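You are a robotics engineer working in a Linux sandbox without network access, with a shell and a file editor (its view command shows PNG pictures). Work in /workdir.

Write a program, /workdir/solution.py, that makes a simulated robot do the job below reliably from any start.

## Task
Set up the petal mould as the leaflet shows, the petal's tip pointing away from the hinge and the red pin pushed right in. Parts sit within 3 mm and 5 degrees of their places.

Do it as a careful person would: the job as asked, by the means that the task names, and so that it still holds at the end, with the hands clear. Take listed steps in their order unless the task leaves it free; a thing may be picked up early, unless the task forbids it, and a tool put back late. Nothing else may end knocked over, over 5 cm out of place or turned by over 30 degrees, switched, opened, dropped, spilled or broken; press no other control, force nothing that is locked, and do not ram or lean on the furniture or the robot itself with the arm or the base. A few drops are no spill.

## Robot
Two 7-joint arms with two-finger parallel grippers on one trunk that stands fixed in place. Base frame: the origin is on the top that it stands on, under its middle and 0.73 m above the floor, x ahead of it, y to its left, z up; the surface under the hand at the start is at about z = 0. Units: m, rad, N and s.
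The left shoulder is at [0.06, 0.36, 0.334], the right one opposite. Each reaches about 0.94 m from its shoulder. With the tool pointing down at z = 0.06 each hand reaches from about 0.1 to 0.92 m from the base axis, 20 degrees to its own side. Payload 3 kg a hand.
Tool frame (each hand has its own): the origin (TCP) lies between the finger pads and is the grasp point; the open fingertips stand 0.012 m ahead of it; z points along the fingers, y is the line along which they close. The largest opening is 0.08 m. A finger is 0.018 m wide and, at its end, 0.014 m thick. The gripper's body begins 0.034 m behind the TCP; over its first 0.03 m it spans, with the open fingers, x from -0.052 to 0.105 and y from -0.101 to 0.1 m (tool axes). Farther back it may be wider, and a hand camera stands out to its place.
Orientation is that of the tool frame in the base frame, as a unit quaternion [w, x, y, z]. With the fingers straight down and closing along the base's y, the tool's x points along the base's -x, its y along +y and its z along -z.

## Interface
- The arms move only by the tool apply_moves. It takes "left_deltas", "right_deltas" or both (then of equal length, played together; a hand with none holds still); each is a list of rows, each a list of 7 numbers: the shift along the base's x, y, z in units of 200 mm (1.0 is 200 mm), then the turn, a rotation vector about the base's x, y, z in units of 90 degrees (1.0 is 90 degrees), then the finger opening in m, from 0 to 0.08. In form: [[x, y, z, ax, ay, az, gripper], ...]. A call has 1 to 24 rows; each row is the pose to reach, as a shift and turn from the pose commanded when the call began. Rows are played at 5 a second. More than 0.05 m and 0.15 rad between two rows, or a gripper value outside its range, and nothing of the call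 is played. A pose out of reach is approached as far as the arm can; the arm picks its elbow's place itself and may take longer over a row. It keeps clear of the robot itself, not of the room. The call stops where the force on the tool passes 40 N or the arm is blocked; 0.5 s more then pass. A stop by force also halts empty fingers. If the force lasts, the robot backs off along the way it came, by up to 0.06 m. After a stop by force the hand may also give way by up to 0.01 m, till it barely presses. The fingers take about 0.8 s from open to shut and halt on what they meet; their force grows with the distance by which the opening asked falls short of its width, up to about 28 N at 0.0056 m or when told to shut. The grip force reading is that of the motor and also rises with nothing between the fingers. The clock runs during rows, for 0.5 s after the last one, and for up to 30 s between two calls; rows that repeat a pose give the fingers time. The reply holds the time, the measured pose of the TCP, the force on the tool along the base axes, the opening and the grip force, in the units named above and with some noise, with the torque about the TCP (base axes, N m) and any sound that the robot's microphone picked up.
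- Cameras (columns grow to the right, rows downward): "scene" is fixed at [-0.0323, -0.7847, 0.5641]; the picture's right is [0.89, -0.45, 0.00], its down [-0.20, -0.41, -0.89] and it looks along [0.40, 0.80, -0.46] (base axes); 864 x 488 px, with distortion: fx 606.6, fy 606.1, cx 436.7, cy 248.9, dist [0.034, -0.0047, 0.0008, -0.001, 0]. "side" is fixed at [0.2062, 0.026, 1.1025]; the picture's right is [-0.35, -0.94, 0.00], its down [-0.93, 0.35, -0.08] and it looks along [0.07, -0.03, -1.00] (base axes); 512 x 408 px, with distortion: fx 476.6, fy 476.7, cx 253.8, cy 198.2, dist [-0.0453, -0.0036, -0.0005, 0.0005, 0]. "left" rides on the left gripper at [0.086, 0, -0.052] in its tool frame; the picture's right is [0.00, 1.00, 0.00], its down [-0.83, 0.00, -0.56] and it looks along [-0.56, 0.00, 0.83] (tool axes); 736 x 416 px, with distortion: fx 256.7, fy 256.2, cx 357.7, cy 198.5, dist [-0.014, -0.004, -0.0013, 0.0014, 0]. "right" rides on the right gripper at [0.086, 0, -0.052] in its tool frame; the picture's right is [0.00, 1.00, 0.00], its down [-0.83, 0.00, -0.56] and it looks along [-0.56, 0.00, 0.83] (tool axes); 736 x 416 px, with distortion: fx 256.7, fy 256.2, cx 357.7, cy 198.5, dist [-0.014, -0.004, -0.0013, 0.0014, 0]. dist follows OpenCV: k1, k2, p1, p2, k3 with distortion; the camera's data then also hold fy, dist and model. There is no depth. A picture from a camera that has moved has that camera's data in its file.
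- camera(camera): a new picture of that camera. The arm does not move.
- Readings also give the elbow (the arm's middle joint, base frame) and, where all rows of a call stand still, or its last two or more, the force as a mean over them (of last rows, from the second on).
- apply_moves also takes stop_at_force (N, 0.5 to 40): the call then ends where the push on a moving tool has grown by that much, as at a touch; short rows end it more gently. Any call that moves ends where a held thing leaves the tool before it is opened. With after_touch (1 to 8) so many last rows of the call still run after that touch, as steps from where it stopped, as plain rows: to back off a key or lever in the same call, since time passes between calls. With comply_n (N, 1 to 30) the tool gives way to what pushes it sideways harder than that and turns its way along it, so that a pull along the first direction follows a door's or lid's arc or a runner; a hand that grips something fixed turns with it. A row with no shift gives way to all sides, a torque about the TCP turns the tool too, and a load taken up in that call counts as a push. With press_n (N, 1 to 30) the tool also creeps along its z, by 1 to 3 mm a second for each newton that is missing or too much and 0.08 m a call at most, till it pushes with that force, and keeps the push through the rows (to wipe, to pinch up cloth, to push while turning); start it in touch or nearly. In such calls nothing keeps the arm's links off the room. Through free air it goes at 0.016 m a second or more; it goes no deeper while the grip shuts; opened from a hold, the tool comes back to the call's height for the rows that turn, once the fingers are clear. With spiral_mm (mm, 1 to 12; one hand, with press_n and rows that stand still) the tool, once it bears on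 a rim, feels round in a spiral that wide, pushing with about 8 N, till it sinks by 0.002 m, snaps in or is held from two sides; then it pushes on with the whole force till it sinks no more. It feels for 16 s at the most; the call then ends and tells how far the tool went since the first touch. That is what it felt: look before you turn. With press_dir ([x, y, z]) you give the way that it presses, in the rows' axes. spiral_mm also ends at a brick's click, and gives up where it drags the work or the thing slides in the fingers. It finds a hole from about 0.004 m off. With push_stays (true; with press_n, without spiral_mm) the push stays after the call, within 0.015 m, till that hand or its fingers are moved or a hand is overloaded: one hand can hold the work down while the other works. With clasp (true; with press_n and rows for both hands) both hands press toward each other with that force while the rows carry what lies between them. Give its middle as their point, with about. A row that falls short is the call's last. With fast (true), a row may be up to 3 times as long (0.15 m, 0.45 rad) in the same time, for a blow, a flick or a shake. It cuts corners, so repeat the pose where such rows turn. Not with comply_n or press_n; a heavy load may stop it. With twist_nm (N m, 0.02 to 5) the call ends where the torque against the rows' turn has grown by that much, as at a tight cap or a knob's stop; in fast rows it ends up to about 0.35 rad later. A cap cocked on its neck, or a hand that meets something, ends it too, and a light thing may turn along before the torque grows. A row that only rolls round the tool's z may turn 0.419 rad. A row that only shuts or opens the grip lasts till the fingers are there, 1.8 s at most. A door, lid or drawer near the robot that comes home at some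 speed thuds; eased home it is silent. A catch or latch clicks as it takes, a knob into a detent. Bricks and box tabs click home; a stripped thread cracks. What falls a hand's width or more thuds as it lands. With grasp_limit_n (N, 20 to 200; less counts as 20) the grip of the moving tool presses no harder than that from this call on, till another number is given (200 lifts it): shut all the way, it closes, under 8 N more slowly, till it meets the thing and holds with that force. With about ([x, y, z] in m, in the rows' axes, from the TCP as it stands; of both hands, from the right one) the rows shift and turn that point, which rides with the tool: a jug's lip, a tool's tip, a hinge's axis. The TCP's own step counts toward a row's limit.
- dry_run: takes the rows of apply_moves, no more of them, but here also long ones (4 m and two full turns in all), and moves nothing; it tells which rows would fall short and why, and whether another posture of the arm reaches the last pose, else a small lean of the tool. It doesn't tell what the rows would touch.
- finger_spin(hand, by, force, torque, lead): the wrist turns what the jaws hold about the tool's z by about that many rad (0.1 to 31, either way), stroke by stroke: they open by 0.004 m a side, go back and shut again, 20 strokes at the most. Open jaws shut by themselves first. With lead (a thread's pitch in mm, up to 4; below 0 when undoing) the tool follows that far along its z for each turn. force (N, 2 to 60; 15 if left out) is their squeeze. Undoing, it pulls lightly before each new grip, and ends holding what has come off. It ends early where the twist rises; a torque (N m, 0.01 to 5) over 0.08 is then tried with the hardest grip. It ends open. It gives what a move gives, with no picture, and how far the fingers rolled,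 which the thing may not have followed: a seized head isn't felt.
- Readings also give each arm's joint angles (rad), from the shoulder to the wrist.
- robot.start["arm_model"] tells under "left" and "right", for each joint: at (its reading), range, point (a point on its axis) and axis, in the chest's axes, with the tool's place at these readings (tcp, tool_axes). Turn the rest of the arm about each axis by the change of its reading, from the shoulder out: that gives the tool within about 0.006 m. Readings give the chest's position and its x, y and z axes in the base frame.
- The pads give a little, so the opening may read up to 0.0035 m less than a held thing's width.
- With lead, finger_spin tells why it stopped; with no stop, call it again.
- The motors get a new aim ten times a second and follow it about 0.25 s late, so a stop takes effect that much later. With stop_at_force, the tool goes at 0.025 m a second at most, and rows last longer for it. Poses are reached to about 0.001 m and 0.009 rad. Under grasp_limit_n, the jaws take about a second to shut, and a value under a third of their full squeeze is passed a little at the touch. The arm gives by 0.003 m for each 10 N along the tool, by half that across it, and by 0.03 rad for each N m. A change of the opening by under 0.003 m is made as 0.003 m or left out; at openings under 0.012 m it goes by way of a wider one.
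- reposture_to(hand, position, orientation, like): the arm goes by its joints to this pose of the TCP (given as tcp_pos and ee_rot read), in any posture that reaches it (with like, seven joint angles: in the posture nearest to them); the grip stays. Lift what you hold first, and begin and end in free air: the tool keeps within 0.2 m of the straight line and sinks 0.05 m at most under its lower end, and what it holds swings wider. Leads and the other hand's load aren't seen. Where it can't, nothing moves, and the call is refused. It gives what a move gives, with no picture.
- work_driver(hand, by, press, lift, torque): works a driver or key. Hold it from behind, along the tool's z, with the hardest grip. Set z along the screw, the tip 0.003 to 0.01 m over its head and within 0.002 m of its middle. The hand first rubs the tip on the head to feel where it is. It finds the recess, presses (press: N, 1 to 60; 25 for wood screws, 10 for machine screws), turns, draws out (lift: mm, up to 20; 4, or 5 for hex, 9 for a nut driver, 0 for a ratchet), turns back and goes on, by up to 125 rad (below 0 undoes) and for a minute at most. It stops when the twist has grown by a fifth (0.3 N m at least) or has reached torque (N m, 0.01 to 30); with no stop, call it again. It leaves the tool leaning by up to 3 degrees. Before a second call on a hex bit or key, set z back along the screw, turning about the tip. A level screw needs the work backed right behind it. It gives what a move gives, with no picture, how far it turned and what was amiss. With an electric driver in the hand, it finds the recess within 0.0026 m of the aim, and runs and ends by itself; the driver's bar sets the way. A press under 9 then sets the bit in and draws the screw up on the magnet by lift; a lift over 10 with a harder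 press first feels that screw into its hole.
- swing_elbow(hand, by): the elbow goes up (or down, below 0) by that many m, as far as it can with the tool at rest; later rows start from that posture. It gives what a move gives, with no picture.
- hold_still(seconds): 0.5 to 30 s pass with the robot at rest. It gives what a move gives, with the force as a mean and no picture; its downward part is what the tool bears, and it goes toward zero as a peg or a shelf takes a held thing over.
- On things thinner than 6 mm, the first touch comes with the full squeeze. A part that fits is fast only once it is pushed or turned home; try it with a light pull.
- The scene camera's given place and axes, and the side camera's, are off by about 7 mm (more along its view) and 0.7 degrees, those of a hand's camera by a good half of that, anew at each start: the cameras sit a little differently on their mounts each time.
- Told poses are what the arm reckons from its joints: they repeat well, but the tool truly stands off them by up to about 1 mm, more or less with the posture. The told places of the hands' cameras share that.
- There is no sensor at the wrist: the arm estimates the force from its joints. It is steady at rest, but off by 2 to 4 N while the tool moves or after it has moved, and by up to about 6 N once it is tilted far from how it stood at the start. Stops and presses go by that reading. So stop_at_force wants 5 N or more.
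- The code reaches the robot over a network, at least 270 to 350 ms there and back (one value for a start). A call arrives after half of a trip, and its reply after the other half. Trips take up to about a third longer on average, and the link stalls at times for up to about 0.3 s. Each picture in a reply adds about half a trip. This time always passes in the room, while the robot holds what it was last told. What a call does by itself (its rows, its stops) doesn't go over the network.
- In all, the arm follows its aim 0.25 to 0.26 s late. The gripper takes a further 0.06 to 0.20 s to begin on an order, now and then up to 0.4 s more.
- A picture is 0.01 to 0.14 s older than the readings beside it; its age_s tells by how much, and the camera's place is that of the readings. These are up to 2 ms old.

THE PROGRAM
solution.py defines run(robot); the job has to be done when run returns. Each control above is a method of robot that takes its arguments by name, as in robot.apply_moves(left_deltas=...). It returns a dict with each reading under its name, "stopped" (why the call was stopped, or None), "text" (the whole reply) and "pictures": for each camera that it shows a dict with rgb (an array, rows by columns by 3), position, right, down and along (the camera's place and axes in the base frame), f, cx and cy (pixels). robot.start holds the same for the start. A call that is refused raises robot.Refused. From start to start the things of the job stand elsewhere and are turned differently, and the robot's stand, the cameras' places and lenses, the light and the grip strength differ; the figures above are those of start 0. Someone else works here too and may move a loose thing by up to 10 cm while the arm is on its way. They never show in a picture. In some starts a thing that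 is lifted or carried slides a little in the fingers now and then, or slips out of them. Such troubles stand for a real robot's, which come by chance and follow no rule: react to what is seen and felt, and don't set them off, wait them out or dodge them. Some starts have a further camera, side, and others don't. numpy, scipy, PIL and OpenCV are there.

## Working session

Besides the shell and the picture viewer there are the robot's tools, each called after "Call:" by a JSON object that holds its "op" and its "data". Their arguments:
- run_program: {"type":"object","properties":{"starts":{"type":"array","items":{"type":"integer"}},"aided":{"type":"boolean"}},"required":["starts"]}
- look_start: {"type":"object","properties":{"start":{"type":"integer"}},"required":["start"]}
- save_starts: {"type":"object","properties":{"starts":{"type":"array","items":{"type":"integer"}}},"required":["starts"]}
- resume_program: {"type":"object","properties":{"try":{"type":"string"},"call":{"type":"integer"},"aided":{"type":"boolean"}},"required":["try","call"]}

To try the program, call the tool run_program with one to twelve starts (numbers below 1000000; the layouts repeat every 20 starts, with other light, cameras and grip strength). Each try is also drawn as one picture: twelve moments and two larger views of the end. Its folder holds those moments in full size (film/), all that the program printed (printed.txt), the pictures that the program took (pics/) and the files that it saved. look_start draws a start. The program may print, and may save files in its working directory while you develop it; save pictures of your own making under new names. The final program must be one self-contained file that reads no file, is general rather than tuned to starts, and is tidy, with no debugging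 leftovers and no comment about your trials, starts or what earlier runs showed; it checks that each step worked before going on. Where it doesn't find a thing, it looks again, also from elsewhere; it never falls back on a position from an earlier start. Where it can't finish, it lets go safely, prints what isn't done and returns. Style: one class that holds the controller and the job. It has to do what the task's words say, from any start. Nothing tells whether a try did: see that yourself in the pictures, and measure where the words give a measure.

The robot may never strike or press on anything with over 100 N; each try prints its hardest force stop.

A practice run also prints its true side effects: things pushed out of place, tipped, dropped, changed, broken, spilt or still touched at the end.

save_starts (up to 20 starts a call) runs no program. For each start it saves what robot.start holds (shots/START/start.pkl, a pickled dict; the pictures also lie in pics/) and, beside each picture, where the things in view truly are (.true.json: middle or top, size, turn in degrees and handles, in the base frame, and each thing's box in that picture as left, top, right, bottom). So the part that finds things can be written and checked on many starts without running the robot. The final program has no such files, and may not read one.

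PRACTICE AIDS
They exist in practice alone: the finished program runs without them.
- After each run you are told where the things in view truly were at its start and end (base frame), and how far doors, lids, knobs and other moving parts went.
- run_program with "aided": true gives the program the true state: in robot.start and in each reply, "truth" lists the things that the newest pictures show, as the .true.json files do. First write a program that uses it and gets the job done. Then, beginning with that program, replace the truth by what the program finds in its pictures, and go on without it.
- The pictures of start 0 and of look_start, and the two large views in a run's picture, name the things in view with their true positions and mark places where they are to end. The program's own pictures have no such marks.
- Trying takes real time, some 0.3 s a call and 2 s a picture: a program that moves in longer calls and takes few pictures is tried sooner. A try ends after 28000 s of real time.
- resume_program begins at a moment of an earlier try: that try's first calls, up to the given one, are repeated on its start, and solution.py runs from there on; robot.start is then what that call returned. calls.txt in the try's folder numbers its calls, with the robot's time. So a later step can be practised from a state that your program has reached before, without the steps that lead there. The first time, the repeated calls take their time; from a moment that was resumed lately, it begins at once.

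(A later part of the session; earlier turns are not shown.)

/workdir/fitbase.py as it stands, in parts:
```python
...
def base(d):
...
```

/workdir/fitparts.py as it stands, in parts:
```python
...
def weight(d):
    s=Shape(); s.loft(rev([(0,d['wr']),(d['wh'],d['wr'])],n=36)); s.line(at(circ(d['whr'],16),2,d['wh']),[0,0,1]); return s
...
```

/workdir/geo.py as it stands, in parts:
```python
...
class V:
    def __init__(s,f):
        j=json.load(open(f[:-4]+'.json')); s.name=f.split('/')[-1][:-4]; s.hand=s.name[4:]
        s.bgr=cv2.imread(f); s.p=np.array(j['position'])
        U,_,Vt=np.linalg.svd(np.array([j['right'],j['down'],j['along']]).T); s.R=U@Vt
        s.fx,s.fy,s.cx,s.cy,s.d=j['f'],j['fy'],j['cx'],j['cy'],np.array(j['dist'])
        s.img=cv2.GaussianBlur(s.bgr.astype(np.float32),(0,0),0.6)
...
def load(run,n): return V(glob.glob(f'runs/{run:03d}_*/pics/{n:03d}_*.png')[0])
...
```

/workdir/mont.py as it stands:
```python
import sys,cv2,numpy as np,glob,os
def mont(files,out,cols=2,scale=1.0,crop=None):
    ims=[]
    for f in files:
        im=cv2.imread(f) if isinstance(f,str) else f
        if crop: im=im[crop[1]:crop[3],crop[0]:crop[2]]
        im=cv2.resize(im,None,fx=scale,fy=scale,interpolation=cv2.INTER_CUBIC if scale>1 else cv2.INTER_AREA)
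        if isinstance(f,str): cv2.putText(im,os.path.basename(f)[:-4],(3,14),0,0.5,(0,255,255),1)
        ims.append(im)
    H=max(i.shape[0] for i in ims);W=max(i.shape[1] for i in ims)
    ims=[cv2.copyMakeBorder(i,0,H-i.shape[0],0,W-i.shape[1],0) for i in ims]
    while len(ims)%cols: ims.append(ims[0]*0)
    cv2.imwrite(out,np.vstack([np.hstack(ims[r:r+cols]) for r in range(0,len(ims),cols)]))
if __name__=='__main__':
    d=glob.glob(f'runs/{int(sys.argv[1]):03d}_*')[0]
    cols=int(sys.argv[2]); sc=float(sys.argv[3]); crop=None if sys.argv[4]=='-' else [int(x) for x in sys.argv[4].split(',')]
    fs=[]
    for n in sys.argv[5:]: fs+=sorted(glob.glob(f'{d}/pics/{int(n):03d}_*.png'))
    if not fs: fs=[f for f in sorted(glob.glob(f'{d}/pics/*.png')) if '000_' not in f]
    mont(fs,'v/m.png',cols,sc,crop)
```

```bash
cd /workdir; mkdir -p src; cat > src/a_geometry.py <<'EOF'
"""Sets up the petal mould: grid, sieve, deckle, plunger, lever, hinge pin, weight.

Every part has a model of its edges. The models are fitted to the pictures of
the hand cameras, whose mounts are first calibrated on the mould's base.
Poses are 4 x 4 matrices in the robot's base frame. Models are written in mm,
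with +X towards the petal's tip, the lever's peg or the pin's point.
"""
from itertools import product
from types import SimpleNamespace

import cv2
import numpy as np
from scipy.optimize import least_squares
from scipy.spatial import cKDTree
from scipy.spatial.transform import Rotation

MM = 0.001
DEG = np.pi / 180
BOARD = 0.009       # height of the craft board's top over the table


# ---------------------------------------------------------------- poses

def pose(shift=(0, 0, 0), turn=(0, 0, 0)):
    out = np.eye(4)
    out[:3, :3] = cv2.Rodrigues(np.array(turn, float))[0]
    out[:3, 3] = shift
    return out


def yawed(angle, shift=(0, 0, 0)):
    return pose(shift, (0, 0, angle))


def inverse(frame):
    return np.linalg.inv(frame)


def carried(frame, points):
    return points @ frame[:3, :3].T + frame[:3, 3]


def raised(frame, height):
    return pose((0, 0, height)) @ frame


def turn_of(frame):
    return Rotation.from_matrix(frame[:3, :3]).as_rotvec()


def yaw_of(frame):
    return np.arctan2(frame[1, 0], frame[0, 0])


def tilt_of(frame):
    return np.arccos(np.clip(frame[2, 2], -1, 1))


def unit(vectors):
    return vectors / (np.linalg.norm(vectors, axis=-1, keepdims=True) + 1e-15)


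def tool_pose(place, heading, lean=0.0):
    """Fingers down, the camera on the side of `heading`; `lean` lifts the camera."""
    return yawed(heading, place) @ pose(turn=(np.pi, 0, 0)) @ pose(turn=(0, lean, 0))


# ---------------------------------------------------------------- models

def circle(radius, middle=(0, 0), count=24):
    angles = np.arange(count) * 2 * np.pi / count
    return np.c_[np.cos(angles), np.sin(angles)] * radius + middle


def rectangle(x0, x1, y0, y1):
    return np.array([[x0, y0], [x1, y0], [x1, y1], [x0, y1]], float)


def lifted(outline, level, axis=2):
    return np.insert(np.array(outline, float), axis, level, axis=1)


def prism(outline, low, high, axis=2):
    return [lifted(outline, low, axis), lifted(outline, high, axis)]


def turned(profile, middle=(0, 0), axis=2, count=24):
    return [lifted(circle(radius, middle, count), level, axis) for level, radius in profile]


def petal(grow=0.0):
    x = np.linspace(-55, 55, 12)
    half = np.array([10.1, 13.7, 16.7, 19.3, 20.8, 21.5, 21.0, 19.7, 17.2, 13.3, 8.4, 3.0])
    outline = np.vstack([np.c_[x, -half], np.c_[x, half][::-1]])
    along = unit(np.roll(outline, -1, 0) - outline)
    after = np.c_[along[:, 1], -along[:, 0]]
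    before = np.roll(after, 1, 0)
    return outline + grow * (after + before) / (1 + (after * before).sum(1))[:, None]


def rounded_slab(length, width, height, radius):
    rings = []
    for level, start in ((radius, -90), (height - radius, 0)):
        for rise in (start + np.arange(0, 91, 30)) * DEG:
            r = radius * np.cos(rise) + 0.05
            outline = [(sx * (length / 2 - radius) + r * np.cos(a), sy * (width / 2 - radius) + r * np.sin(a))
                       for k, (sx, sy) in enumerate([(1, 1), (-1, 1), (-1, -1), (1, -1)])
                       for a in (90 * k + np.arange(0, 91, 30)) * DEG]
            rings.append(lifted(outline, level + radius * np.sin(rise)))
    return rings


def convex_solid(rings):
    """Bounding planes and edges (ends, normals of both faces) of a stack of rings."""
    rings = np.array(rings) * MM
    ahead = np.roll(rings, -1, 1)
    sides = unit(np.cross(ahead[1:] - rings[:-1], rings[1:] - ahead[:-1]))
    sides *= np.sign((sides * (rings[1:] + ahead[:-1] - 2 * rings.mean((0, 1)))).sum())
    axis = unit(rings[-1].mean(0) - rings[0].mean(0))
    cap = np.tile(axis, (1, rings.shape[1], 1))
    faces = np.concatenate([-cap, sides, cap])
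    edges = [(rings[i, j], ahead[i, j], faces[i, j], faces[i + 1, j]) for i, j in np.ndindex(rings.shape[:2])]
    edges += [(rings[i, j], rings[i + 1, j], sides[i, j - 1], sides[i, j]) for i, j in np.ndindex(sides.shape[:2])]
    normals = np.vstack([sides.reshape(-1, 3), -axis, axis])
    return (normals, (rings.reshape(-1, 3) @ normals.T).max(0)), edges


def model(solids, lines=(), paint=(), boxes=None, step=2.0):
    """A thing: points along its edges, solids that hide, boxes that bump, spots of known colour.

    lines: (outline, normal) of holes and seams in a face. paint: (colour, spots).
    boxes: (x0, x1, y0, y1, z0, z1, corner radius); those of the solids if left out.
    """
    planes, edges = [], []
    for rings in solids:
        bounds, more = convex_solid(rings)
        planes.append(bounds)
        edges += more
    creases = len(edges)
    for outline, normal in lines:
        edges += [(a * MM, b * MM, normal, normal) for a, b in zip(outline, np.roll(outline, -1, 0))]
    start, end, face1, face2 = (np.array(column, float) for column in zip(*edges))
    counts = np.maximum(1, np.round(np.linalg.norm(end - start, axis=1) / (step * MM))).astype(int)
    edge = np.repeat(np.arange(len(edges)), counts)
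    share = np.concatenate([(np.arange(n) + 0.5) / n for n in counts])
    points = start[edge] + share[:, None] * (end - start)[edge]
    exposed = sum((points @ n.T - d).max(1) < 0.2 * MM for n, d in planes) < 2
    edge, points = edge[exposed], points[exposed]
    if boxes is None:
        boxes = [np.r_[np.c_[np.vstack(r).min(0), np.vstack(r).max(0)].ravel(), 0] for r in solids]
    boxes = np.array(boxes, float) * MM
    sparse = points[np.unique(np.round(points / (5 * MM)), axis=0, return_index=True)[1]]
    return SimpleNamespace(
        points=points, along=unit(end - start)[edge], face1=face1[edge], face2=face2[edge], edge=edge,
        rounded=((face1 * face2).sum(1)[edge] > 0.84) & (edge < creases), planes=planes,
        paint=[(colour, np.array(spots, float) * MM) for colour, spots in paint], sparse=sparse,
        box_middle=(boxes[:, 0:6:2] + boxes[:, 1:6:2]) / 2, box_half=(boxes[:, 1:6:2] - boxes[:, 0:6:2]) / 2,
        box_round=boxes[:, 6], reach=np.linalg.norm(points, axis=1).max())


def block(*boxes):
    return model([prism(rectangle(*box[:4]), *box[4:]) for box in boxes], step=6.0)


def spots(xs, ys, zs):
    return list(product(xs, ys, zs))


def base_model():
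    solids, lines = [rounded_slab(260, 110, 14.4, 3.6)], []
    for a in (1, -1):
        for b in (1, -1):
            side = [(b * 28.6, 5), (b * 33.5, 5), (b * 33.5, 44), (b * 31, 44), (b * 28.6, 39.5)]
            end = [(5 + a * x, z) for x, z in ((70.6, 5), (75.7, 5), (75.7, 44), (73.1, 44), (70.6, 39.5))]
            solids += [prism(side, 5 + a * 46, 5 + a * 73, axis=0), prism(end, b * 12, b * 33.7, axis=1)]
        cheek = [(a * y, z) for y, z in ((8.7, 5), (16.6, 5), (16.6, 108), (11.6, 108), (8.7, 103.4))]
        solids += [prism(rectangle(5 + a * 48, 5 + a * 66, -30, 30), 5, 20), prism(cheek, -114.5, -82.9, axis=0)]
        lines.append((lifted(circle(4.4, (-99.7, 92), 16), a * 16.6, axis=1), (0, a, 0)))
    back = [(-121.8, 5), (-114.3, 5), (-114.3, 103), (-117.4, 108), (-121.8, 108)]
    solids += [prism(back, -16.6, 16.6, axis=1), prism(rectangle(-115, -94.6, -10, 10), 5, 82)]
    return model(solids, lines, [("pale", spots((-120, -60, 0, 60, 100, 120), (-45, 45), (14.5,)))], step=3.0)


def part_models():
    plate, up = rectangle(-70, 70, -28, 28), (0, 0, 1)
    slots = [(lifted(rectangle(x - 2.1, x + 2.1, -22, 22), 8), up) for x in np.arange(-6, 7) * 10.36]
    rim = np.arange(-60, 61, 20)
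    return {
        "base": base_model(),
        "grid": model([prism(plate, 0, 8)], slots, [("black", spots(rim, (-25, 25), (8,)))]),
        "sieve": model([prism(plate, 0, 6)], [(lifted(rectangle(-64.2, 64.2, -22.4, 22.4), 6), up)],
                       [("brass", spots(rim, (-25.2, 25.2), (6,))), ("pale", spots(rim, (-12, 12), (6,)))]),
        "deckle": model([prism(plate, 0, 20)], [(lifted(petal(2.2), 20), up)],
                        [("beech", spots((-64, -45, 45, 64), (-22, 22), (20,)) + spots((-64, 64), (0,), (20,)))]),
        "plunger": model([prism(petal(), 0, 24), turned([(10, 9), (48, 9)])], [],
                         [("purple", spots((-48, -35, -20, 20, 35), (-6, 6), (24,)) + [(47, 0, 24), (0, 0, 48)])],
                         [(-55, 55, -10, 10, 0, 24, 4), (-45, 40, -21, 21, 0, 24, 20), (-9, 9, -9, 9, 0, 48, 9)]),
        "lever": model([prism(rectangle(-106, 106, -8, 8), 0, 20), turned([(10, 4), (39, 4), (42, 2.2)], (93, 0), 2, 16)],
                       [(lifted(circle(4.3, (-92, 10), 16), 8 * a, axis=1), (0, a, 0)) for a in (1, -1)],
                       [("brown", spots(np.arange(-100, 81, 15), (0,), (20,))),
                        ("steel", spots((93,), (0,), (28, 31, 34, 37)))]),
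        "pin": model([turned([(-32, 7.5), (-30.5, 9), (-14, 9)], axis=0),
                      turned([(-20, 3.9), (28, 3.9), (32, 1.3)], axis=0, count=16)], [],
                     [("red", spots((-28, -23, -18), (-3, 0, 3), (8.6,))), ("steel", spots((0, 8, 14), (0,), (3.9,)))]),
        "weight": model([turned([(0, 22), (25.6, 22)], count=36)], [(lifted(circle(5.3, count=16), 25.6), up)],
                        [("black", lifted(circle(14, count=10), 25.6))], [(-22, 22, -22, 22, 0, 26, 22)]),
    }


def finger_boxes(opening):
    """Tip and shank of both fingers, in mm in the tool's frame."""
    half = opening / MM / 2
    return [(-x, x, side * (half + near), side * (half + far), z0, z1) for side in (1, -1)
            for x, near, far, z0, z1 in ((9.5, 0, 14.5, -8, 12), (11, 3, 21, -20, -8), (11, 8, 28, -36, -20))]


def hand_model(opening):
    body, camera, wrist = (-52, 36, -102, 102, -110, -34), (30, 112, -20, 20, -95, -40), (-65, 65, -65, 65, -260, -110)
    return block(body, camera, wrist, *finger_boxes(opening))


def box_distance(shape, points):
    beyond = np.abs(points[:, None] - shape.box_middle) - shape.box_half
    plan = beyond[..., :2] + shape.box_round[:, None]
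    across = np.linalg.norm(np.maximum(plan, 0), axis=2) + np.minimum(plan.max(2), 0) - shape.box_round
    both = np.stack([across, beyond[..., 2]], axis=2)
    return (np.linalg.norm(np.maximum(both, 0), axis=2) + np.minimum(both.max(2), 0)).min()


def clearance(shape, frame, things, enough=0.03):
    """Least gap between a posed shape and a list of (shape, pose), up to `enough`."""
    gap = enough
    for other, where in things:
        between = inverse(where) @ frame
        if np.linalg.norm(between[:3, 3]) > shape.reach + other.reach + gap:
            continue
        for a, b, into in ((shape, other, between), (other, shape, inverse(between))):
            points = carried(into, a.sparse)
            low, high = (b.box_middle - b.box_half).min(0), (b.box_middle + b.box_half).max(0)
            points = points[((points > low - enough) & (points < high + enough)).all(1)]
            if len(points):
                gap = min(gap, box_distance(b, points))
    return gap
EOF
cat > src/b_vision.py <<'EOF'


# ---------------------------------------------------------------- vision

# Ranges of log(R/G), log(B/G) and log(G), with the board's blue at (-0.30, 0.31, 0).
COLOURS = {
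    "pale": ((-0.10, 0.14), (-0.18, 0.10), (0.10, 2.0)),
    "black": ((-0.12, 0.14), (-0.15, 0.12), (-3.0, 0.05)),
    "steel": ((-0.14, 0.18), (-0.22, 0.16), (-0.8, 2.0)),
    "brass": ((0.02, 0.35), (-1.60, -0.15), (0.0, 2.0)),
    "bright": ((-0.10, 0.30), (-1.60, 0.10), (0.10, 2.0)),
    "beech": ((0.10, 0.34), (-0.55, -0.18), (-0.05, 1.2)),
    "brown": ((0.27, 0.60), (-0.55, -0.12), (-1.5, 0.25)),
    "purple": ((0.35, 1.20), (0.22, 0.90), (-2.0, 0.6)),
    "red": ((0.62, 2.00), (-0.40, 0.15), (-2.0, 0.6)),
    "blue": ((-0.60, -0.16), (0.16, 0.60), (-1.2, 0.8)),
}
CAMERA_IN_TOOL = pose((0.0865, 0, -0.052), (0, -34.2 * DEG, 0)) @ yawed(np.pi / 2)
CELL = 0.0025
PLAN_X, PLAN_Y = np.arange(0.10, 0.72, CELL), np.arange(-0.68, 0.72, CELL)


def make_view(picture, hand, opening, mount, blue):
    """Prepares a hand camera's picture. `blue` is the board's colour if the board is out of sight."""
    left, _, right = np.linalg.svd(np.column_stack([picture["right"], picture["down"], picture["along"]]))
    told = pose(picture["position"])
    told[:3, :3] = left @ right
    rgb = picture["rgb"].astype(np.float32)
    soft = cv2.GaussianBlur(rgb, (0, 0), 0.9) + 4
    bluish = (soft[..., 2] > 1.25 * soft[..., 0]) & (soft[..., 2] > 1.06 * soft[..., 1]) & (soft[..., 1] > soft[..., 0])
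    if bluish.mean() > 0.04:
        blue = np.median(soft[bluish], axis=0)
    red, green, blueness = np.log(soft / blue).transpose(2, 0, 1)
    view = SimpleNamespace(
        hand=hand, told=told, camera=told @ mount, blue=blue,
        image=cv2.GaussianBlur(rgb, (0, 0), 0.6) * np.float32(88 / blue[1]),
        tone=np.stack([red - green - 0.30, blueness - green + 0.31, green], axis=2).astype(np.float32),
        focal=np.array([picture["f"], picture.get("fy", picture["f"])]),
        middle=np.array([picture["cx"], picture["cy"]]), dist=np.array(picture.get("dist", np.zeros(5))))
    hidden = np.ones(rgb.shape[:2], np.uint8)
    hidden[5:int(0.925 * len(rgb)), 5:-5] = 0
    tool = told @ inverse(CAMERA_IN_TOOL)
    for x0, x1, y0, y1, z0, z1 in finger_boxes(max(opening - 3 * MM, 0)):
        corners = np.array(spots((x0 - 1, x1 + 1), (y0, y1 + 3 * np.sign(y1)), (z0, z1 + 1.5))) * MM
        cv2.fillConvexPoly(hidden, cv2.convexHull(project(view, carried(tool, corners)).astype(np.int32)), 1)
    view.free = (1 - hidden).astype(np.float32)
    return view


def project(view, points, camera=None):
    camera = view.camera if camera is None else camera
    local = (points - camera[:3, 3]) @ camera[:3, :3]
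    flat = np.clip(local[..., :2] / np.maximum(local[..., 2:], 1e-4), -2, 2)
    x, y = flat[..., 0], flat[..., 1]
    k1, k2, p1, p2, k3 = view.dist
    r2 = x * x + y * y
    gain = 1 + r2 * (k1 + r2 * (k2 + r2 * k3))
    bent = np.stack([x * gain + 2 * p1 * x * y + p2 * (r2 + 2 * x * x),
                     y * gain + 2 * p2 * x * y + p1 * (r2 + 2 * y * y)], axis=-1)
    return bent * view.focal + view.middle


def sample(image, pixels, method=cv2.INTER_LINEAR):
    shape = pixels.shape[:-1] + image.shape[2:]
    if not pixels.size:
        return np.zeros(shape, np.float32)
    table = pixels.astype(np.float32).reshape(len(pixels), -1, 2)
    return cv2.remap(image, table, None, method).reshape(shape)


def likeness(tone, colour):
    low, high = np.array(COLOURS[colour], np.float32).T
    outside = np.maximum(low - tone, tone - high) / np.array([0.08, 0.08, 0.2], np.float32)
    return np.clip(1 - outside.max(-1), 0, 1)


def in_sight(view, points, things):
    """Which points are in the picture and hidden neither by the hand nor by the things."""
    seen = sample(view.free, project(view, points)) > 0.99
    for shape, frame in things:
        index = np.flatnonzero(seen)
        into = inverse(frame)
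        start = carried(into, points[index])
        ray = carried(into, view.camera[:3, 3]) - start
        for normals, offsets in shape.planes:
            slope = ray @ normals.T
            cut = (offsets - 0.15 * MM - start @ normals.T) / np.where(np.abs(slope) < 1e-12, 1e-12, slope)
            seen[index[np.where(slope < 0, cut, 0).max(1) < np.where(slope >= 0, cut, 1).min(1)]] = False
    return seen


def shown_edges(view, shape, frame, others):
    """Indices of the edge points that show and have no parallel edge close by, and the share in sight."""
    sight = unit(carried(inverse(frame), view.camera[:3, 3]) - shape.points)
    a, b = (sight * shape.face1).sum(1), (sight * shape.face2).sum(1)
    index = np.flatnonzero(np.where(shape.rounded, a * b < 0, np.maximum(a, b) > 0.05))
    facing = len(index)
    index = index[in_sight(view, carried(frame, shape.points[index]), [(shape, frame), *others])]
    share = len(index) / facing
    if len(index) > 1:
        pixels, along = edge_pixels(view, shape, frame, index)
        i, j = cKDTree(pixels).query_pairs(4.0, output_type="ndarray").T
        step = pixels[j] - pixels[i]
        apart = np.abs(step[:, 0] * along[i, 1] - step[:, 1] * along[i, 0])
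        crowded = (np.abs((along[i] * along[j]).sum(1)) > 0.9) & (apart > 0.7) & (apart < 2.2)
        index = np.delete(index, np.r_[i[crowded], j[crowded]])
    return index, share


def edge_pixels(view, shape, frame, index):
    pixels = project(view, carried(frame, shape.points[index]))
    ahead = project(view, carried(frame, shape.points[index] + 0.1 * MM * shape.along[index]))
    return pixels, unit(ahead - pixels)


def match_edges(view, shape, frame, index, span):
    """Finds the picture's edge across each model point: its pixel, normal, offset and strength."""
    pixels, along = edge_pixels(view, shape, frame, index)
    across = np.c_[-along[:, 1], along[:, 0]]
    steps = np.arange(-span - 1, span + 1.01, 0.5)
    line = pixels[:, None] + steps[:, None] * across[:, None]
    profile = sum(sample(view.image, line + side * along[:, None], cv2.INTER_CUBIC) for side in (-1.2, 0, 1.2)) / 3
    slope = np.linalg.norm(profile[:, 2:] - profile[:, :-2], axis=2)
    inner, offsets = slope[:, 1:-1], steps[2:-2]
    peaks = (inner > slope[:, :-2]) & (inner >= slope[:, 2:])
    merit = np.where(peaks, np.sqrt(inner) * np.exp(-0.5 * (offsets / (0.7 * span)) ** 2) * (inner > 3), 0)
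    best, rows = merit.argmax(1), np.arange(len(index))
    before, top, after = (slope[rows, best + k] for k in range(3))
    offset = offsets[best] + np.clip(0.25 * (before - after) / np.minimum(before - 2 * top + after, -1e-6), -0.5, 0.5)
    strength = np.clip((top - 2.5) / 6, 0, 1) * (merit.max(1) > 0)
    return pixels + offset[:, None] * across, across, offset, strength


def robust_step(residuals, size, weights, prior, scale):
    """One robust least-squares solve; `prior` gives further, plain residuals."""
    def total(change):
        miss = residuals(change) / scale
        return np.r_[0.5 * weights * np.sign(miss) * np.sqrt(np.log1p(miss ** 2)), prior(change)]
    return least_squares(total, np.zeros(size), method="lm", x_scale=MM, max_nfev=12 * size).x


def fit(view, shape, start, slack, others=(), spans=(6, 4, 2.5, 1.5), pivot=np.eye(4)):
    """Fits a shape to a view. `slack` is the start's uncertainty along and about the pivot's axes."""
    total = np.zeros(6)

    def placed(change):
        return start @ pivot @ pose(change[:3], change[3:]) @ inverse(pivot)

    for span in spans:
        frame = placed(total)
        index, _ = shown_edges(view, shape, frame, others)
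        if len(index) < 10:
            break
        found, across, _, strength = match_edges(view, shape, frame, index, span)
        points = shape.points[index]
        total = total + robust_step(
            lambda d: ((project(view, carried(placed(total + d), points)) - found) * across).sum(1),
            6, strength, lambda d: (total + d) / slack, max(0.5, span / 3))
    return judge(view, shape, placed(total), others)


def judge(view, shape, frame, others=()):
    """How well edges and colours bear out a pose: a score from 0 to 1 and the share in sight."""
    index, share = shown_edges(view, shape, frame, others)
    result = SimpleNamespace(pose=frame, score=0.0, edges=0.0, colour=0.0, share=share)
    if len(index) < 10:
        return result
    _, _, offset, strength = match_edges(view, shape, frame, index, 1.5)
    result.edges = (strength * np.exp(-0.5 * (offset / 0.8) ** 2)).mean()
    votes = []
    for colour, places in shape.paint:
        places = carried(frame, places)
        places = places[in_sight(view, places, others)]
        votes.extend(likeness(sample(view.tone, project(view, places)), colour))
    result.colour = np.mean(votes) if votes else 0.7
    result.score = result.edges * result.colour
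    return result


def calibrate(views, shape, start):
    """The camera's offset on its mount, and the shape's place on the board, from several views."""
    total = np.zeros(9)
    slack = np.r_[np.full(3, 4 * MM), np.full(3, 0.4 * DEG), 0.05, 0.05, 0.3]

    def state(change):
        return pose(change[:3], change[3:6]), start @ yawed(change[8], (change[6], change[7], 0))

    for span in (12, 9, 7, 5, 4, 3, 2, 1.5, 1.5):
        mount, frame = state(total)
        matches = []
        for view in views:
            view.camera = view.told @ mount
            index, _ = shown_edges(view, shape, frame, ())
            if span > 6:
                index = index[shape.rounded[index]]
            matches.append((view, shape.points[index], *match_edges(view, shape, frame, index, span)))

        def residuals(change):
            offset, place = state(total + change)
            return np.concatenate([((project(v, carried(place, points), v.told @ offset) - found) * across).sum(1)
                                   for v, points, found, across, _, _ in matches])

        total = total + robust_step(residuals, 9, 0.4 * np.concatenate([m[5] for m in matches]),
                                    lambda d: (total + d) / slack, max(0.5, span / 3))
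    mount, frame = state(total)
    for view in views:
        view.camera = view.told @ mount
    return mount, frame, np.mean([judge(view, shape, frame).edges for view in views])


def plan_picture(view, height, colour, things):
    """The view laid flat on a level plane: likeness to a colour and the lie of its edges."""
    points = np.stack([*np.meshgrid(PLAN_X, PLAN_Y), np.full((len(PLAN_Y), len(PLAN_X)), height)], axis=2)
    pixels = project(view, points)
    valid = sample(view.free, pixels) > 0.99
    for shape, frame in things:
        corners = project(view, carried(frame, shape.sparse)).astype(np.int32)
        valid &= sample(cv2.fillConvexPoly(np.zeros_like(view.free), cv2.convexHull(corners), 1), pixels) < 0.5
    tone = sample(view.tone, pixels)
    dx, dy = (cv2.Sobel(tone, cv2.CV_32F, *order, scale=1 / 8) for order in ((1, 0), (0, 1)))
    energy = (dx * dx + dy * dy).sum(2) + 0.05 ** 2
    layers = np.stack([likeness(tone, colour), (dx * dx - dy * dy).sum(2) / energy, 2 * (dx * dy).sum(2) / energy], axis=2)
    return layers * cv2.erode(valid.astype(np.float32), np.ones((3, 3)))[..., None]


def stencil(outlines, hole, yaw):
    """What plan_picture gives for the first outline filled with colour and edges along all of them."""
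    outlines = [carried(yawed(yaw), lifted(o, 0))[:, :2] * MM / CELL for o in outlines]
    half = int(max(np.abs(o).max() for o in outlines)) + 5
    inside = np.zeros((2 * half + 1,) * 2, np.uint8)
    for outline, value in zip(outlines, (1, 0) if hole else (1,)):
        cv2.fillPoly(inside, [np.round((outline + half) * 16).astype(np.int32)], value, shift=4)
    around = cv2.dilate(inside, np.ones((7, 7))) - inside
    layers = np.zeros(inside.shape + (3,), np.float32)
    layers[..., 0] = inside / inside.sum() - around / around.sum()
    count = 0
    for outline in outlines:
        for a, b in zip(outline, np.roll(outline, -1, 0)):
            angle = 2 * np.arctan2(a[0] - b[0], b[1] - a[1])
            for x, y in np.round(np.linspace(a, b, int(np.linalg.norm(b - a)) + 2)[:-1]).astype(int) + half:
                layers[y, x, 1:] += np.cos(angle), np.sin(angle)
                count += 1
    layers[..., 1:] /= count
    return layers


def likely_places(view, height, colour, outlines, hole, yaws, things, count=4):
    """The (x, y, yaw) at which outlines at that height match a view best."""
    layers = plan_picture(view, height, colour, things)
    best, best_yaw = np.zeros((2, *layers.shape[:2]), np.float32)
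    for yaw in yaws:
        pattern = stencil(outlines, hole, yaw)
        padded = cv2.copyMakeBorder(layers, *[len(pattern) // 2] * 4, cv2.BORDER_CONSTANT)
        match = cv2.matchTemplate(padded, pattern, cv2.TM_CCORR)
        best_yaw[match > best] = yaw
        best = np.maximum(best, match)
    places = []
    while len(places) < count and best.max() > 0.4:
        row, column = np.unravel_index(best.argmax(), best.shape)
        places.append((PLAN_X[column], PLAN_Y[row], float(best_yaw[row, column])))
        cv2.circle(best, (int(column), int(row)), 8, 0, -1)
    return places
EOF
cat > dev.py <<'EOF'
import json,glob,cv2,numpy as np,time
np.set_printoptions(suppress=True,precision=2,linewidth=200)
exec(open('src/a_geometry.py').read()+open('src/b_vision.py').read())
from mont import mont
M=part_models()
def pic(f):
    j=json.load(open(f[:-4]+'.json')); j['rgb']=cv2.imread(f)[...,::-1].copy(); return j
def V(f,mount=np.eye(4),opening=0.08):
    p=pic(f); v=make_view(p,f[:-4].split('_')[-1],opening,mount,np.array([67.,88,113])); v.bgr=p['rgb'][...,::-1].copy(); v.name=f.split('/')[-1][:-4]; return v
def F(d): return [f for f in sorted(glob.glob(f'runs/{d}*/pics/*.png')) if '/000_' not in f]
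NAMES={'drain grid':'grid','wire sieve plate':'sieve','petal deckle':'deckle','petal plunger':'plunger','press lever':'lever','hinge pin':'pin','iron weight':'weight','mould base':'base','petal mould leaflet':'leaflet'}
def truth(i):
    d={}
    for f in glob.glob(f'shots/{i%20}/pics/*.true.json'):
        for t in json.load(open(f))['things']:
            if t['name'] in NAMES:
                n=NAMES[t['name']]; c=np.array(t['centre'],float)
                if n!='pin': c[2]-=t['size'][2]/2
                d[n]=yawed(0 if n=='pin' else np.radians(t['yaw']),c)
    d['base']=yawed(-np.pi/2,(0.275,d['grid'][1,3]-0.285,0.009))
    return d
def draw(v,items,s=1,box=None,mask=False):
    im=v.bgr.copy()
    if mask: im[(v.free<0.5)&(cv2.dilate(v.free,np.ones((3,3)))>0.5)]=(0,0,255)
    box=np.array(box if box is not None else (0,0,736,416))
    im=cv2.resize(im[box[1]:box[3],box[0]:box[2]],None,fx=s,fy=s,interpolation=cv2.INTER_CUBIC)
    for k,(sh,T) in enumerate(items):
        i,_=shown_edges(v,sh,T,[it for j,it in enumerate(items) if j!=k])
        for u in (project(v,carried(T,sh.points[i]))-box[:2]+0.5)*s-0.5: cv2.circle(im,(int(u[0]*16),int(u[1]*16)),8,(0,255,0),-1,cv2.LINE_AA,4)
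    cv2.putText(im,v.name,(3,14),0,0.5,(0,255,255),1); return im
def show(T): return np.r_[T[:3,3]*1000,np.degrees(yaw_of(T)),np.degrees(tilt_of(T))]
EOF
cat > t.py <<'EOF'
from dev import *
print({k:len(m.points) for k,m in M.items()}, CAMERA_IN_TOOL)
for s in(0,9,16):
    fs=F(f'005_start{s}'); T=truth(s)
    for h,sel in(('right',[1,2,3,4,5]),('left',[0,6,7,8,9])):
        for sub in (sel,sel[:4],sel[:3]):
            vs=[V(fs[i]) for i in sub]; t=time.time()
            m,b,q=calibrate(vs,M['base'],T['base']@yawed(0.02,(0.004,-0.003,0)))
            print(s,h,len(sub),m[:3,3]*1000,turn_of(m)*1000,show(b),round(q,2),round(time.time()-t,1))
mont([draw(vs[1],[(M['base'],b)],1,None,True),draw(vs[2],[(M['base'],b)],1,None,True)],'v/m.png',2)
EOF
python3 t.py
```

```text
{'base': 2918, 'grid': 1032, 'sieve': 576, 'deckle': 564, 'plunger': 854, 'lever': 736, 'pin': 688, 'weight': 628} [[ 0.   -0.83 -0.56  0.09]
 [ 1.    0.    0.    0.  ]
 [ 0.   -0.56  0.83 -0.05]
 [ 0.    0.    0.    1.  ]]
0 right 5 [ 1.76 -1.63 -8.1 ] [-0.53 -3.45  1.93] [274.46  35.11   9.   -89.98   0.  ] 0.85 0.5
0 right 4 [ 1.93 -1.52 -8.07] [ 0.05 -3.89  1.78] [274.4   35.09   9.   -89.96   0.  ] 0.87 0.4
0 right 3 [ 1.98 -1.36 -8.06] [ 0.68 -4.19  1.91] [274.41  35.08   9.   -89.99   0.  ] 0.86 0.4
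0 left 5 [-1.85  2.6  -5.41] [-4.24  0.76  7.49] [273.71  35.52   9.   -90.04   0.  ] 0.81 0.5
0 left 4 [-1.8   2.58 -5.47] [-4.51  0.65  7.52] [273.74  35.49   9.   -90.04   0.  ] 0.81 0.4
0 left 3 [-1.98  2.6  -5.47] [-4.02  0.68  7.41] [273.61  35.35   9.   -90.05   0.  ] 0.81 0.3
9 right 5 [-0.65 -0.72 -4.18] [-6.33  4.88  1.76] [274.31  35.76   9.   -89.96   0.  ] 0.86 0.5
9 right 4 [-0.56 -0.69 -4.18] [-6.12  4.65  1.68] [274.27  35.73   9.   -89.95   0.  ] 0.87 0.4
9 right 3 [-0.76 -0.64 -4.32] [-6.73  4.92  1.74] [274.45  35.68   9.   -89.94   0.  ] 0.88 0.3
9 left 5 [-1.87  3.29 -3.25] [ 3.21  2.77 -1.87] [275.26  35.74   9.   -90.     0.  ] 0.82 0.5
9 left 4 [-1.9   3.37 -3.18] [ 3.65  2.78 -1.88] [275.23  35.7    9.   -90.01   0.  ] 0.82 0.4
9 left 3 [-1.68  3.41 -3.16] [ 3.28  2.8  -1.86] [275.4   35.88   9.   -90.     0.  ] 0.83 0.3
16 right 5 [ 2.52 -2.56  1.08] [2.98 1.76 6.03] [275.3  134.99   9.   -89.96   0.  ] 0.83 0.4
16 right 4 [ 2.56 -2.59  1.14] [3.01 1.65 6.  ] [275.28 134.91   9.   -89.96   0.  ] 0.83 0.4
16 right 3 [ 2.55 -2.71  1.17] [2.94 1.87 6.04] [275.18 134.89   9.   -89.97   0.  ] 0.81 0.3
16 left 5 [-0.61 -0.71 -3.08] [-2.05 -6.9  -1.38] [274.01 134.28   9.   -90.06   0.  ] 0.85 0.4
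16 left 4 [-0.69 -0.7  -3.13] [-1.82 -6.52 -1.53] [273.99 134.37   9.   -90.04   0.  ] 0.85 0.4
16 left 3 [-0.39 -0.89 -3.27] [-2.97 -7.04 -1.43] [274.07 134.55   9.   -90.01   0.  ] 0.85 0.3
```

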